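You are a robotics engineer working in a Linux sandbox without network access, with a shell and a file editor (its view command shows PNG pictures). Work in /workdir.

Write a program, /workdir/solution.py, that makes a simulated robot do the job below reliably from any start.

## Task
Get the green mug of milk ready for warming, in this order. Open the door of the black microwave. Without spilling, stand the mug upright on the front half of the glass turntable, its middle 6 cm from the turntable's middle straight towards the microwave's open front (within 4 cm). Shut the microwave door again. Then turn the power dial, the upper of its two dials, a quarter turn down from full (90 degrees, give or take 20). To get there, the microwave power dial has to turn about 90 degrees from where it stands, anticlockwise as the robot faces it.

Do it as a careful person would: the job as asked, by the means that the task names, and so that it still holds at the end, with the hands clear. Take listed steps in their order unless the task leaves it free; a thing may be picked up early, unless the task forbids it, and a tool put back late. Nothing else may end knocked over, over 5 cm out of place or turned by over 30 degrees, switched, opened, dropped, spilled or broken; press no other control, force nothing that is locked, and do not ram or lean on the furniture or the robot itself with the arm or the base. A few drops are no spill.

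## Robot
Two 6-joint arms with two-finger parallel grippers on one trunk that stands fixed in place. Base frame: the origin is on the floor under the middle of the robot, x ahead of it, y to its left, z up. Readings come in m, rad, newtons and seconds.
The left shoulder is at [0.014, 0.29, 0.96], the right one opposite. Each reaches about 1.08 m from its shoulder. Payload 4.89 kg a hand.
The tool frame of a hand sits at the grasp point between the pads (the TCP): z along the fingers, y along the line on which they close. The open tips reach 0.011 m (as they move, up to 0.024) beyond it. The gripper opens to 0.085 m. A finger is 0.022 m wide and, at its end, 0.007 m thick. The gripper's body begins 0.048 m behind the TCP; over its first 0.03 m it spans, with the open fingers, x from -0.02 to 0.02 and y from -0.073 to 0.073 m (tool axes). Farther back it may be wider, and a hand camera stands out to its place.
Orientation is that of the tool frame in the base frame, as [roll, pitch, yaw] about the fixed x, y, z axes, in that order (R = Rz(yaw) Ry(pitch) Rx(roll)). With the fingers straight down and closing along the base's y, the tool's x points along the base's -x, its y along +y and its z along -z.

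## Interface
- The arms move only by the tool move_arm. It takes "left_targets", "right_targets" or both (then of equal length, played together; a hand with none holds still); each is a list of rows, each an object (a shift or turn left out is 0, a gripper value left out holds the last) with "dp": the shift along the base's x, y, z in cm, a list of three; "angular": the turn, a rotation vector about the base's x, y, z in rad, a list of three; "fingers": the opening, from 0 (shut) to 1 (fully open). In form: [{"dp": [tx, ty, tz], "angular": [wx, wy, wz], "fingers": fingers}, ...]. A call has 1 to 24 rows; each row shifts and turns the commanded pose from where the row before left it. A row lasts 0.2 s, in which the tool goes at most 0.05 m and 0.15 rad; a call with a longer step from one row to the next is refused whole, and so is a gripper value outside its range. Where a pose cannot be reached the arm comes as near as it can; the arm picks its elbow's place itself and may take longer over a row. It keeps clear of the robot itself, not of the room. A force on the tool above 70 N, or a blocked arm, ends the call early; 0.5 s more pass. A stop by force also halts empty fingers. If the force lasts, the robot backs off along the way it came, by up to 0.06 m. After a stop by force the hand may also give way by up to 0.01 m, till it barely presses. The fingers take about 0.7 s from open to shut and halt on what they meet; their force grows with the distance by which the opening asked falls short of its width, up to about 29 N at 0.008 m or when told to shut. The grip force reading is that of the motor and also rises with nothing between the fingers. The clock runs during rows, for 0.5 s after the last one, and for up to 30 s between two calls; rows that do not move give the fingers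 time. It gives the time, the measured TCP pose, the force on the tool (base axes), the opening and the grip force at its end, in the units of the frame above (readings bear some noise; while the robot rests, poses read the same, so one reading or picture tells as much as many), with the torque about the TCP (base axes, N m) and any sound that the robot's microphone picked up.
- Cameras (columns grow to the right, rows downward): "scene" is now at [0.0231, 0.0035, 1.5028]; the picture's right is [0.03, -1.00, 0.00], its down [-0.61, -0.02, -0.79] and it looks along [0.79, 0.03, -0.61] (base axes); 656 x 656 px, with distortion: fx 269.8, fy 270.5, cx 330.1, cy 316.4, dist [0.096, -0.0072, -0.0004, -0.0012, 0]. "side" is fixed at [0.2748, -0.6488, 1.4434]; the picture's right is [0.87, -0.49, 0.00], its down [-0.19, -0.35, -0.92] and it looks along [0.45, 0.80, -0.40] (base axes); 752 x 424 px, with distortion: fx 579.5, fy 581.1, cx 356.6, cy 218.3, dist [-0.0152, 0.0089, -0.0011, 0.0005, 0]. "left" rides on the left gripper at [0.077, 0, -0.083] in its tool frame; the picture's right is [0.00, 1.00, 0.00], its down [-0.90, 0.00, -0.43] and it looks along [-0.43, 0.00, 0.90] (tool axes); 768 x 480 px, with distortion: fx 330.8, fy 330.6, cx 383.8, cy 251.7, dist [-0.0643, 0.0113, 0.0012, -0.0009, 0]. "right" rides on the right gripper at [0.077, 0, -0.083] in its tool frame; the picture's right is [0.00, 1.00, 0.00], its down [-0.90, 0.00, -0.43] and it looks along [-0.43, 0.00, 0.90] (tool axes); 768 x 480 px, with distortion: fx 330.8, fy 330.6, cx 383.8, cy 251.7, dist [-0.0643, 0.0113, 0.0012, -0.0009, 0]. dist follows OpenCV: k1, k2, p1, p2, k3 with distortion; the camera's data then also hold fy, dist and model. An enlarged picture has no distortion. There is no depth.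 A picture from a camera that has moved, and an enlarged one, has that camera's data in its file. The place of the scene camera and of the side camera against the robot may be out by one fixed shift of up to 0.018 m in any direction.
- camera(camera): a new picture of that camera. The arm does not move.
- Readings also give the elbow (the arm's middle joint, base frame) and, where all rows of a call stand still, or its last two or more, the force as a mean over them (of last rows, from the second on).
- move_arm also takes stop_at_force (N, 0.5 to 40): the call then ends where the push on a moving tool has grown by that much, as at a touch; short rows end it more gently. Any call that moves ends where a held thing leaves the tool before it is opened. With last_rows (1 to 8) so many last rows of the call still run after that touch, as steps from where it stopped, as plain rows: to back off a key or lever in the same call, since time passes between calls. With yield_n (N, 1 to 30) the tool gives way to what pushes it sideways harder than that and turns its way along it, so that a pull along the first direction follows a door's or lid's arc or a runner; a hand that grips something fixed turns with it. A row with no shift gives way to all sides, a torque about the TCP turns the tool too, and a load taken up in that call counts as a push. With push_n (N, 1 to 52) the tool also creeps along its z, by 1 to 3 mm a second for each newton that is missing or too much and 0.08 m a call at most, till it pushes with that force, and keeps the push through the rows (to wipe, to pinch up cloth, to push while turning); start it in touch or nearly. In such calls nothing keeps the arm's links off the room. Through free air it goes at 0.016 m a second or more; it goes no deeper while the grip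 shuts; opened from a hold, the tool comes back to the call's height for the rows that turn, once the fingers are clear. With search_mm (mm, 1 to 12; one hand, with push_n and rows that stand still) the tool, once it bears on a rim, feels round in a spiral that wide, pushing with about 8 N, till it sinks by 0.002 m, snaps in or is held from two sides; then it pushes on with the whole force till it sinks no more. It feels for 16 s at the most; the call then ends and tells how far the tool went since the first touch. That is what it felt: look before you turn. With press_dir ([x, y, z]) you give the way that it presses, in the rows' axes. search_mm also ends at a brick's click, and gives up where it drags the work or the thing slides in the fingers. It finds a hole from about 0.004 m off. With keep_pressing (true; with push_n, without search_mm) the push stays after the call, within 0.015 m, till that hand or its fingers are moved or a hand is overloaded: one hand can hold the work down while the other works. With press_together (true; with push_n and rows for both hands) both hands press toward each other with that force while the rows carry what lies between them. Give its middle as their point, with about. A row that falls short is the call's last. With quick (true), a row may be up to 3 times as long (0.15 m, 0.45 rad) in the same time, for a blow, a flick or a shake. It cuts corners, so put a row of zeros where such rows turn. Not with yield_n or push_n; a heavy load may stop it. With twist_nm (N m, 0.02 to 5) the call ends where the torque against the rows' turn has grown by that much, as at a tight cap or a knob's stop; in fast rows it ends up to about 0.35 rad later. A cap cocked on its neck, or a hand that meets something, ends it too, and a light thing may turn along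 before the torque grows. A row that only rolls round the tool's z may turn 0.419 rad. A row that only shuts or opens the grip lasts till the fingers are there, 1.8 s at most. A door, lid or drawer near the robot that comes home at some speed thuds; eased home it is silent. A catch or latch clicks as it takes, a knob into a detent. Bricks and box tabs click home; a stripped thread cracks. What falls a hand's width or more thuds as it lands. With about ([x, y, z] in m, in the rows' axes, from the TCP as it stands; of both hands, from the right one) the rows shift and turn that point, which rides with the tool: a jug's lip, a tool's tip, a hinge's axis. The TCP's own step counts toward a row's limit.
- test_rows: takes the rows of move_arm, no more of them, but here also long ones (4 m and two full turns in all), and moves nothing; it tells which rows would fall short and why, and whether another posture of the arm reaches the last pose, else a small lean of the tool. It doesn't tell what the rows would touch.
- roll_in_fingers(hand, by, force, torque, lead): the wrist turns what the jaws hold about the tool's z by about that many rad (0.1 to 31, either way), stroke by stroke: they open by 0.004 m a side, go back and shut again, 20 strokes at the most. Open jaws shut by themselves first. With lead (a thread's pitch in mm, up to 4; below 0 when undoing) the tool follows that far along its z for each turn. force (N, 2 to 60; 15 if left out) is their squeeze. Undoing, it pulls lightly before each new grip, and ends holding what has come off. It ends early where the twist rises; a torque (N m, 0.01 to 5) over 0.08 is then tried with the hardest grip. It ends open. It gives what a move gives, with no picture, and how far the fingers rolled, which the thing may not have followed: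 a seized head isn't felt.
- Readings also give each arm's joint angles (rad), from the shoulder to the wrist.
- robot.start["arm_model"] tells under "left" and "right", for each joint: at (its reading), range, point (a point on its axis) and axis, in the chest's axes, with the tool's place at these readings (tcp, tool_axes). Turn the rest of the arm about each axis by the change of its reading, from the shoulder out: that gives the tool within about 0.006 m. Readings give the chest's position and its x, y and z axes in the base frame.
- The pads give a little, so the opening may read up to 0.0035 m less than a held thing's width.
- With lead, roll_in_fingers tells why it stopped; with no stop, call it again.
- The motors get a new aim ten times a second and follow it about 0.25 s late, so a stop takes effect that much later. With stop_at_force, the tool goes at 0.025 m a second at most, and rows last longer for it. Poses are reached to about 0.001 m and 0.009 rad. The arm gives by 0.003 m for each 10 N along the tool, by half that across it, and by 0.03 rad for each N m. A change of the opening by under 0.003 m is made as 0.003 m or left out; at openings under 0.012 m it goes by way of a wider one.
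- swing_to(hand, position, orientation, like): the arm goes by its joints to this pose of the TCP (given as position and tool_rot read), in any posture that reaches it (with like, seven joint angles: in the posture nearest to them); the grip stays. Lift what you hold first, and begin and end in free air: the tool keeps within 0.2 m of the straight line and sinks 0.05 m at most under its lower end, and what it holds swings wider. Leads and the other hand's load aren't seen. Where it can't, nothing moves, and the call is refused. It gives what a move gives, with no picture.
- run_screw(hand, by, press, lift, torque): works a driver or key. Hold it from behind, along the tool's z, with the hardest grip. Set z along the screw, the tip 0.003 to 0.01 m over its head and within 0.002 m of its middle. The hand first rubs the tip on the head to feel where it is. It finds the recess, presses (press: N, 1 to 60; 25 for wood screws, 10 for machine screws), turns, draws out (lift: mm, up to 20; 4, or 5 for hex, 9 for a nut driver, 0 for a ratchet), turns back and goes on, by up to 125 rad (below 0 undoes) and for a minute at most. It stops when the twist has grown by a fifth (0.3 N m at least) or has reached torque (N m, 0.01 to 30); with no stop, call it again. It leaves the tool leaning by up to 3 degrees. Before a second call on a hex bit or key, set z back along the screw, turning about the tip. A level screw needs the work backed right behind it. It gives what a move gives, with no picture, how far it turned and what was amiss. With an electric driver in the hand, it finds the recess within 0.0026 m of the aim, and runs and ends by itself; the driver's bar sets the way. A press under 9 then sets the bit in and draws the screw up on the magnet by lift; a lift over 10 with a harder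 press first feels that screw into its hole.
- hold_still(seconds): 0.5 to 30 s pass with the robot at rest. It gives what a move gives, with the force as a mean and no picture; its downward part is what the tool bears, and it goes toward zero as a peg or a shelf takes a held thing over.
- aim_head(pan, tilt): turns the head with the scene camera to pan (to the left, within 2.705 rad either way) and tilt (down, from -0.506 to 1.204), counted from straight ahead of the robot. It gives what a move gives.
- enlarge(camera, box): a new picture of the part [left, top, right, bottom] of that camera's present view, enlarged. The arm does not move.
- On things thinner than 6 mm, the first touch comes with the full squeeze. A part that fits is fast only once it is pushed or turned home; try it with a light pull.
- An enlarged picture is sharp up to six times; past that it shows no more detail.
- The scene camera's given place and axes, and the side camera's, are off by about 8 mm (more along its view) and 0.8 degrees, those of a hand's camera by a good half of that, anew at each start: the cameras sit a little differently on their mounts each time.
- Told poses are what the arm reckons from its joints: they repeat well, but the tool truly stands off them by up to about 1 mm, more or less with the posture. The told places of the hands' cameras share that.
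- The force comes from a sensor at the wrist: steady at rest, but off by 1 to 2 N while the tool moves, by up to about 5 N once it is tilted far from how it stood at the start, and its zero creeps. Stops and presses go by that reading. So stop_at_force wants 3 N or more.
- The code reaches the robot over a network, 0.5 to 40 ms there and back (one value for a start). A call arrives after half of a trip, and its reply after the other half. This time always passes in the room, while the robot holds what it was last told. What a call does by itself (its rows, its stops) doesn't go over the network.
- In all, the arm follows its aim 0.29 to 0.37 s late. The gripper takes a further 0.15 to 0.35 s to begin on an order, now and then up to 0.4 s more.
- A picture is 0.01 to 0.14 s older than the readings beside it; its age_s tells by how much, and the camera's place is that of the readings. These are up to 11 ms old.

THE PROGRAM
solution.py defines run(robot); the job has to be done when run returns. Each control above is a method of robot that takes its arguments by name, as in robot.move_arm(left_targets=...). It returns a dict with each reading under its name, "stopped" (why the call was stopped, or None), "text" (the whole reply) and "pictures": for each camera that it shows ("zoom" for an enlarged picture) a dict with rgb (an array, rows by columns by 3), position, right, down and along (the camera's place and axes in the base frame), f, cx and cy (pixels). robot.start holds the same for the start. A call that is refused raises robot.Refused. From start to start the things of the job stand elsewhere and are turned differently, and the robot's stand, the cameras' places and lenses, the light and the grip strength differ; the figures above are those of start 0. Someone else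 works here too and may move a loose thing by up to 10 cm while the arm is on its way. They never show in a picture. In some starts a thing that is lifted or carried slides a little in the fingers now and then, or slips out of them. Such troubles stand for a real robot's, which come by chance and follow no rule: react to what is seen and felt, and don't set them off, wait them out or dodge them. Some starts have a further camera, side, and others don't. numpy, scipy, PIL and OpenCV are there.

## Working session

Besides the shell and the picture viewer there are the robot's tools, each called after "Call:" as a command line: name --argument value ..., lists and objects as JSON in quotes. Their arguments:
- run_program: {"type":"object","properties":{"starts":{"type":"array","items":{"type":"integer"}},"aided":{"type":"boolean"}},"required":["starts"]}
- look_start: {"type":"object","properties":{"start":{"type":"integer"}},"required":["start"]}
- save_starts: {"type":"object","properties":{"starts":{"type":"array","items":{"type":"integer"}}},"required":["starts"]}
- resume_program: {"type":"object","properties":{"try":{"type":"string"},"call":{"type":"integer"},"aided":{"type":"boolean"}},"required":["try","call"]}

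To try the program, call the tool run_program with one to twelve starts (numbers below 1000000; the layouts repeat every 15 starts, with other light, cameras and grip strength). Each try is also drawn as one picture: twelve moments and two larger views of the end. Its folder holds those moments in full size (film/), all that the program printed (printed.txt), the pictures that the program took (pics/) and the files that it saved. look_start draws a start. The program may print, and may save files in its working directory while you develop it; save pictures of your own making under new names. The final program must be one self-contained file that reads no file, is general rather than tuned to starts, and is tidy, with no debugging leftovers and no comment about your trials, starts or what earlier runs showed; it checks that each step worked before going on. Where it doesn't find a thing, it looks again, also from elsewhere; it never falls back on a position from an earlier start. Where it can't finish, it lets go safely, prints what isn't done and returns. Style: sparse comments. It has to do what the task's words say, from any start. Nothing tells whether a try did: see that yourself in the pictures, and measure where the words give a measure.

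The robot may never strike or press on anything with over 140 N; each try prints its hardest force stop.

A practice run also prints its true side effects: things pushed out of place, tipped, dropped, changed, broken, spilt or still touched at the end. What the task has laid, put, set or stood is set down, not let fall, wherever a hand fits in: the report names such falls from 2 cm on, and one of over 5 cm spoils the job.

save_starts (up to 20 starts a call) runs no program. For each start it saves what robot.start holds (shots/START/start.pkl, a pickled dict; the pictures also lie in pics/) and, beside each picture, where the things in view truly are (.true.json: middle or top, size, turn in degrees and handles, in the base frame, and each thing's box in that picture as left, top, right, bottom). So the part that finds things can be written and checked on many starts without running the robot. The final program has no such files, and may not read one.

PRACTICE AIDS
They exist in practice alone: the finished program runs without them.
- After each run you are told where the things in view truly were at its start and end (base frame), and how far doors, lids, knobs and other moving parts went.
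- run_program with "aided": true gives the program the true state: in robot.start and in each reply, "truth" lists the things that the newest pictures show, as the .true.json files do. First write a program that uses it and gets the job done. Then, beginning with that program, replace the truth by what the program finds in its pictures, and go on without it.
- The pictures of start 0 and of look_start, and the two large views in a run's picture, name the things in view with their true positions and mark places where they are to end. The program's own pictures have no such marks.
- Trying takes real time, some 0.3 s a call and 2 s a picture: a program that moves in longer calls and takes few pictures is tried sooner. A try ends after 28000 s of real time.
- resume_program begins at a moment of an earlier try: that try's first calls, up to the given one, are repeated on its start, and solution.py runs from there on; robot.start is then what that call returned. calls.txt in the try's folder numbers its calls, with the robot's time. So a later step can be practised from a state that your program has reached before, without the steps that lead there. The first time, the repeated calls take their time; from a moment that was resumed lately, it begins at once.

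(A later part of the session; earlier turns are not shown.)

Call:
run_program --starts '[3017,3018,3019,3020,3021]'

```text
start 3017: the program ran to its end; ended at 224 s after 139 calls; force stops 0; side effects: none; picture: runs/017_start3017/film.png
truly, at the start (base frame, m): microwave door middle [0.838, -0.044, 0.991], turned to 0.0 degrees (shut 0.0, open 100.0); mug middle [0.841, 0.386, 0.957], turned -15.0 degrees; microwave power dial middle [0.81, -0.273, 1.044], turned to 180.0 degrees (shut 0.0, open 180.0); microwave timer dial middle [0.81, -0.273, 0.947], turned to 0.0 degrees (shut 0.0, open 300.0)
truly, at the end (base frame, m): microwave door middle [0.838, -0.044, 0.991], turned to 0.0 degrees (shut 0.0, open 100.0); mug middle [0.947, -0.055, 0.949], turned 0.0 degrees; microwave plate top [1.004, -0.052, 0.902], turned -91.0 degrees; microwave power dial middle [0.81, -0.273, 1.044], turned to 90.3 degrees (shut 0.0, open 180.0); microwave timer dial middle [0.81, -0.273, 0.947], turned to 0.0 degrees (shut 0.0, open 300.0); microwave turntable middle [1.004, -0.052, 0.898], turned to -0.6 degrees (shut 0.0, open 90.0)
truly, parts that move: microwave door turns from 0 (shut) to 100 (open) degrees: 0 at the start, 0 to 90.2 on the way, 0 at the end; microwave power dial turns from 0 (shut) to 180 (open) degrees: 180 at the start, 90.3 to 180 on the way, 90.3 at the end; microwave timer dial turns from 0 (shut) to 300 (open) degrees: 0 at the start, 0 to 0 on the way, 0 at the end; microwave turntable turns from 0 (shut) to 90 (open) degrees: 0 at the start, -0.6 to 0 on the way, -0.6 at the end; kettle lid turns from 0 (shut) to 82 (open) degrees: -0 at the start, -0 to -0 on the way, -0 at the end; kettle switch turns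 from 0 (shut) to 14 (open) degrees: 0 at the start, 0 to 0 on the way, 0 at the end
The mug is in the microwave, the door is shut and the power is turned down.

start 3018: the program ran to its end; ended at 233 s after 137 calls; force stops 0; side effects: none; picture: runs/017_start3018/film.png
truly, at the start (base frame, m): microwave door middle [0.688, -0.194, 0.991], turned to 0.0 degrees (shut 0.0, open 100.0); mug middle [0.617, 0.269, 0.957], turned 174.0 degrees; microwave power dial middle [0.661, -0.423, 1.044], turned to 180.0 degrees (shut 0.0, open 180.0); microwave timer dial middle [0.661, -0.423, 0.947], turned to 0.0 degrees (shut 0.0, open 300.0)
truly, at the end (base frame, m): microwave door middle [0.688, -0.194, 0.991], turned to -0.0 degrees (shut 0.0, open 100.0); mug middle [0.796, -0.201, 0.949], turned 0.0 degrees; microwave plate top [0.854, -0.202, 0.902], turned -90.0 degrees; microwave power dial middle [0.661, -0.423, 1.044], turned to 90.1 degrees (shut 0.0, open 180.0); microwave timer dial middle [0.661, -0.423, 0.947], turned to 0.0 degrees (shut 0.0, open 300.0); colander middle [0.688, 0.518, 0.972], turned 100.0 degrees; microwave turntable middle [0.854, -0.202, 0.898], turned to 0.0 degrees (shut 0.0, open 90.0)
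truly, parts that move: microwave door turns from 0 (shut) to 100 (open) degrees: 0 at the start, 0 to 89.5 on the way, -0 at the end; microwave power dial turns from 0 (shut) to 180 (open) degrees: 180 at the start, 90.1 to 180 on the way, 90.1 at the end; microwave timer dial turns from 0 (shut) to 300 (open) degrees: 0 at the start, 0 to 0 on the way, 0 at the end; microwave turntable turns from 0 (shut) to 90 (open) degrees: 0 at the start, 0 to 0 on the way, 0 at the end; kettle switch turns from 0 (shut) to 14 (open) degrees: 0 at the start, 0 to 0 on the way, 0 at the end; kettle lid turns from 0 (shut) to 82 (open) degrees: -0 at the start, -0 to -0 on the way, -0 at the end
The mug is in the microwave, the door is shut and the power is turned down.

start 3019: the program ran to its end; ended at 256 s after 160 calls; force stops 0; side effects: none; picture: runs/017_start3019/film.png
truly, at the start (base frame, m): microwave door middle [0.838, -0.044, 0.991], turned to 0.0 degrees (shut 0.0, open 100.0); mug middle [0.771, 0.374, 0.957], turned -11.0 degrees; microwave power dial middle [0.81, -0.273, 1.044], turned to 180.0 degrees (shut 0.0, open 180.0)
truly, at the end (base frame, m): microwave door middle [0.838, -0.044, 0.991], turned to 0.0 degrees (shut 0.0, open 100.0); mug middle [0.949, -0.052, 0.949], turned 0.0 degrees; microwave plate top [1.004, -0.052, 0.902], turned -90.0 degrees; microwave power dial middle [0.81, -0.273, 1.044], turned to 89.8 degrees (shut 0.0, open 180.0); microwave timer dial middle [0.81, -0.273, 0.947], turned to 0.0 degrees (shut 0.0, open 300.0); microwave turntable middle [1.004, -0.052, 0.898], turned to -0.0 degrees (shut 0.0, open 90.0)
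truly, parts that move: microwave door turns from 0 (shut) to 100 (open) degrees: 0 at the start, 0 to 90 on the way, 0 at the end; microwave power dial turns from 0 (shut) to 180 (open) degrees: 180 at the start, 89.8 to 180 on the way, 89.8 at the end; microwave timer dial turns from 0 (shut) to 300 (open) degrees: 0 at the start, 0 to 0 on the way, 0 at the end; microwave turntable turns from 0 (shut) to 90 (open) degrees: 0 at the start, 0 to 0 on the way, -0 at the end; kettle lid turns from 0 (shut) to 82 (open) degrees: -0 at the start, -0 to -0 on the way, -0 at the end; kettle switch turns from 0 (shut) to 14 (open) degrees: 0 at the start, 0 to 0 on the way, 0 at the end
The mug is in the microwave, the door is shut and the power is turned down.

start 3020: the program ran to its end; ended at 221 s after 138 calls; force stops 0; side effects: none; picture: runs/017_start3020/film.png
truly, at the start (base frame, m): microwave door middle [0.838, -0.044, 0.991], turned to 0.0 degrees (shut 0.0, open 100.0); mug middle [0.792, 0.253, 0.957], turned -88.0 degrees; microwave plate top [1.004, -0.052, 0.902], turned -90.0 degrees; microwave power dial middle [0.811, -0.273, 1.044], turned to 180.0 degrees (shut 0.0, open 180.0)
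truly, at the end (base frame, m): microwave door middle [0.838, -0.044, 0.991], turned to -0.0 degrees (shut 0.0, open 100.0); mug middle [0.952, -0.053, 0.949], turned -3.0 degrees; microwave plate top [1.004, -0.052, 0.902], turned -90.0 degrees; microwave power dial middle [0.811, -0.273, 1.044], turned to 89.7 degrees (shut 0.0, open 180.0); microwave timer dial middle [0.811, -0.273, 0.947], turned to 0.0 degrees (shut 0.0, open 300.0); microwave turntable middle [1.004, -0.052, 0.898], turned to 0.0 degrees (shut 0.0, open 90.0)
truly, parts that move: microwave door turns from 0 (shut) to 100 (open) degrees: 0 at the start, 0 to 90.2 on the way, -0 at the end; microwave power dial turns from 0 (shut) to 180 (open) degrees: 180 at the start, 89.7 to 180 on the way, 89.7 at the end; microwave timer dial turns from 0 (shut) to 300 (open) degrees: 0 at the start, 0 to 0 on the way, 0 at the end; microwave turntable turns from 0 (shut) to 90 (open) degrees: 0 at the start, 0 to 0 on the way, 0 at the end; kettle switch turns from 0 (shut) to 14 (open) degrees: 0 at the start, 0 to 0 on the way, 0 at the end; kettle lid turns from 0 (shut) to 82 (open) degrees: -0 at the start, -0 to -0 on the way, -0 at the end
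The mug is in the microwave, the door is shut and the power is turned down.

start 3021: the program ran to its end; ended at 215 s after 138 calls; force stops 0; side effects: none; picture: runs/017_start3021/film.png
truly, at the start (base frame, m): microwave door middle [0.888, 0.006, 0.991], turned to 0.0 degrees (shut 0.0, open 100.0); mug middle [0.846, 0.379, 0.957], turned 18.0 degrees; microwave plate top [1.054, -0.002, 0.902], turned -90.0 degrees; microwave power dial middle [0.86, -0.223, 1.044], turned to 180.0 degrees (shut 0.0, open 180.0)
truly, at the end (base frame, m): microwave door middle [0.888, 0.006, 0.991], turned to 0.0 degrees (shut 0.0, open 100.0); mug middle [0.998, -0.001, 0.949], turned 0.0 degrees; microwave plate top [1.054, -0.002, 0.902], turned -90.0 degrees; microwave power dial middle [0.86, -0.223, 1.044], turned to 89.6 degrees (shut 0.0, open 180.0); microwave timer dial middle [0.86, -0.223, 0.947], turned to 0.0 degrees (shut 0.0, open 300.0); microwave turntable middle [1.054, -0.002, 0.898], turned to -0.0 degrees (shut 0.0, open 90.0)
truly, parts that move: microwave door turns from 0 (shut) to 100 (open) degrees: 0 at the start, 0 to 90.5 on the way, 0 at the end; microwave power dial turns from 0 (shut) to 180 (open) degrees: 180 at the start, 89.6 to 180 on the way, 89.6 at the end; microwave timer dial turns from 0 (shut) to 300 (open) degrees: 0 at the start, 0 to 0 on the way, 0 at the end; microwave turntable turns from 0 (shut) to 90 (open) degrees: 0 at the start, 0 to 0 on the way, -0 at the end; kettle lid turns from 0 (shut) to 82 (open) degrees: -0 at the start, -0 to -0 on the way, -0 at the end; kettle switch turns from 0 (shut) to 14 (open) degrees: 0 at the start, 0 to 0 on the way, 0 at the end
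The mug is in the microwave, the door is shut and the power is turned down.
```

```bash
cd /workdir; ls runs/016_start3015; sed -n '66,70p' runs/016_start3015/calls.txt | cut -c1-260; md5sum solution.py
```

```text
calls.txt
film
film.png
pics
printed.txt
solution.py
66 100.2 s move_arm
67 100.2 s camera
68 101.5 s move_arm
69 103.4 s move_arm
70 105.3 s move_arm
a4067e186b915400ed5cadfaa0fb2dc8  solution.py
```

```bash
cd /workdir; cat > /tmp/m.py <<'EOF'
import glob,cv2,numpy as np
rows=[]
for d in ('016_start3013','016_start3015','016_start3016','017_start3019'):
    P=[p for p in sorted(glob.glob(f'runs/{d}/pics/*.png')) if '/000_' not in p]
    z=max(i for i,p in enumerate(P) if 'zoom' in p)
    sel=[p for p in P[:z] if 'right' in p][-3:]+[p for p in P[z:] if 'right' in p][:5]
    rows.append(np.hstack([cv2.resize(cv2.imread(p)[100:440,220:560],(190,190)) for p in sel]))
cv2.imwrite('/tmp/a.png',np.vstack(rows))
EOF
python3 /tmp/m.py; cmp solution.py runs/017_start3021/solution.py && cmp solution.py runs/016_start3007/solution.py && echo same
```

```text
same
```

View /tmp/a.png

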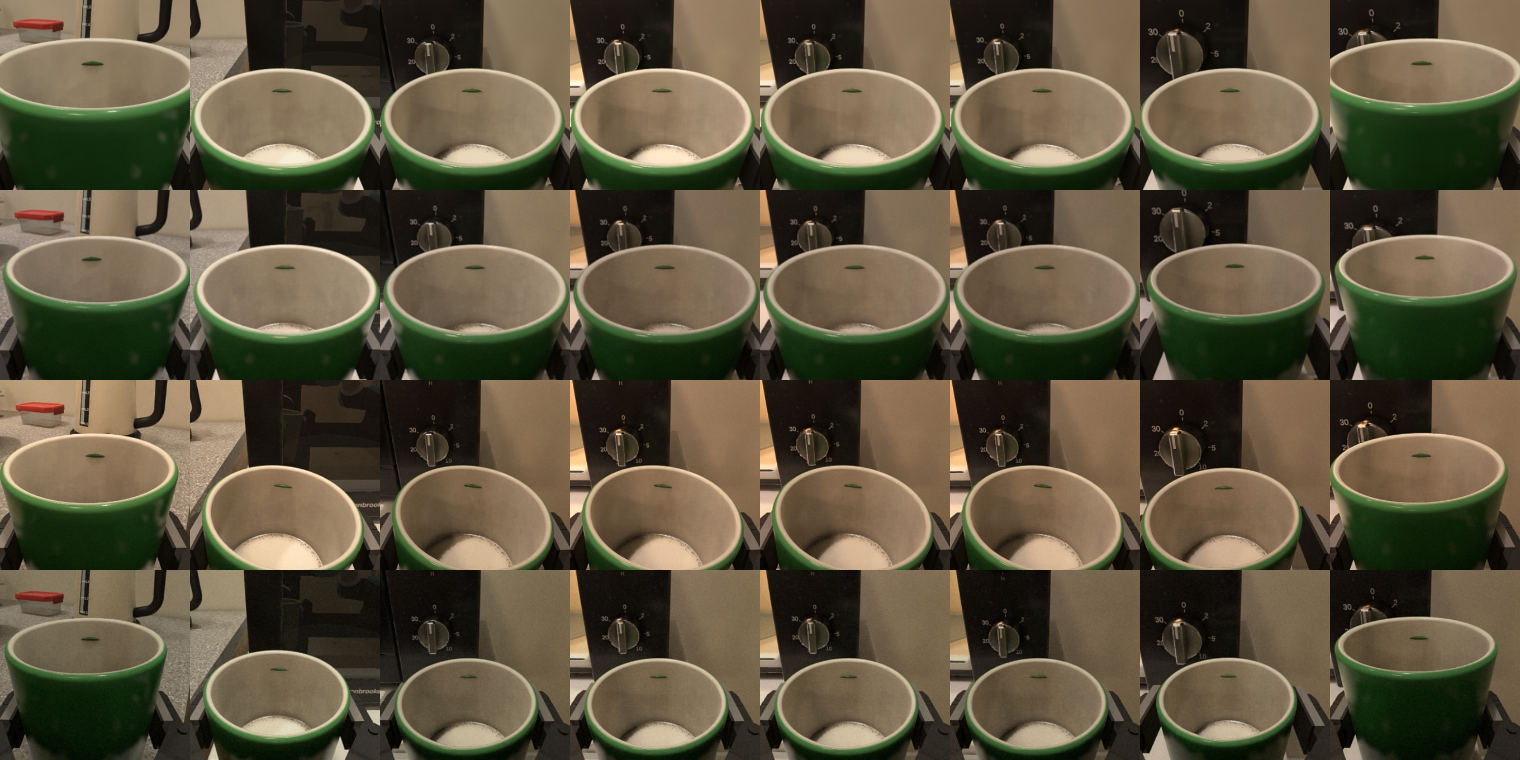

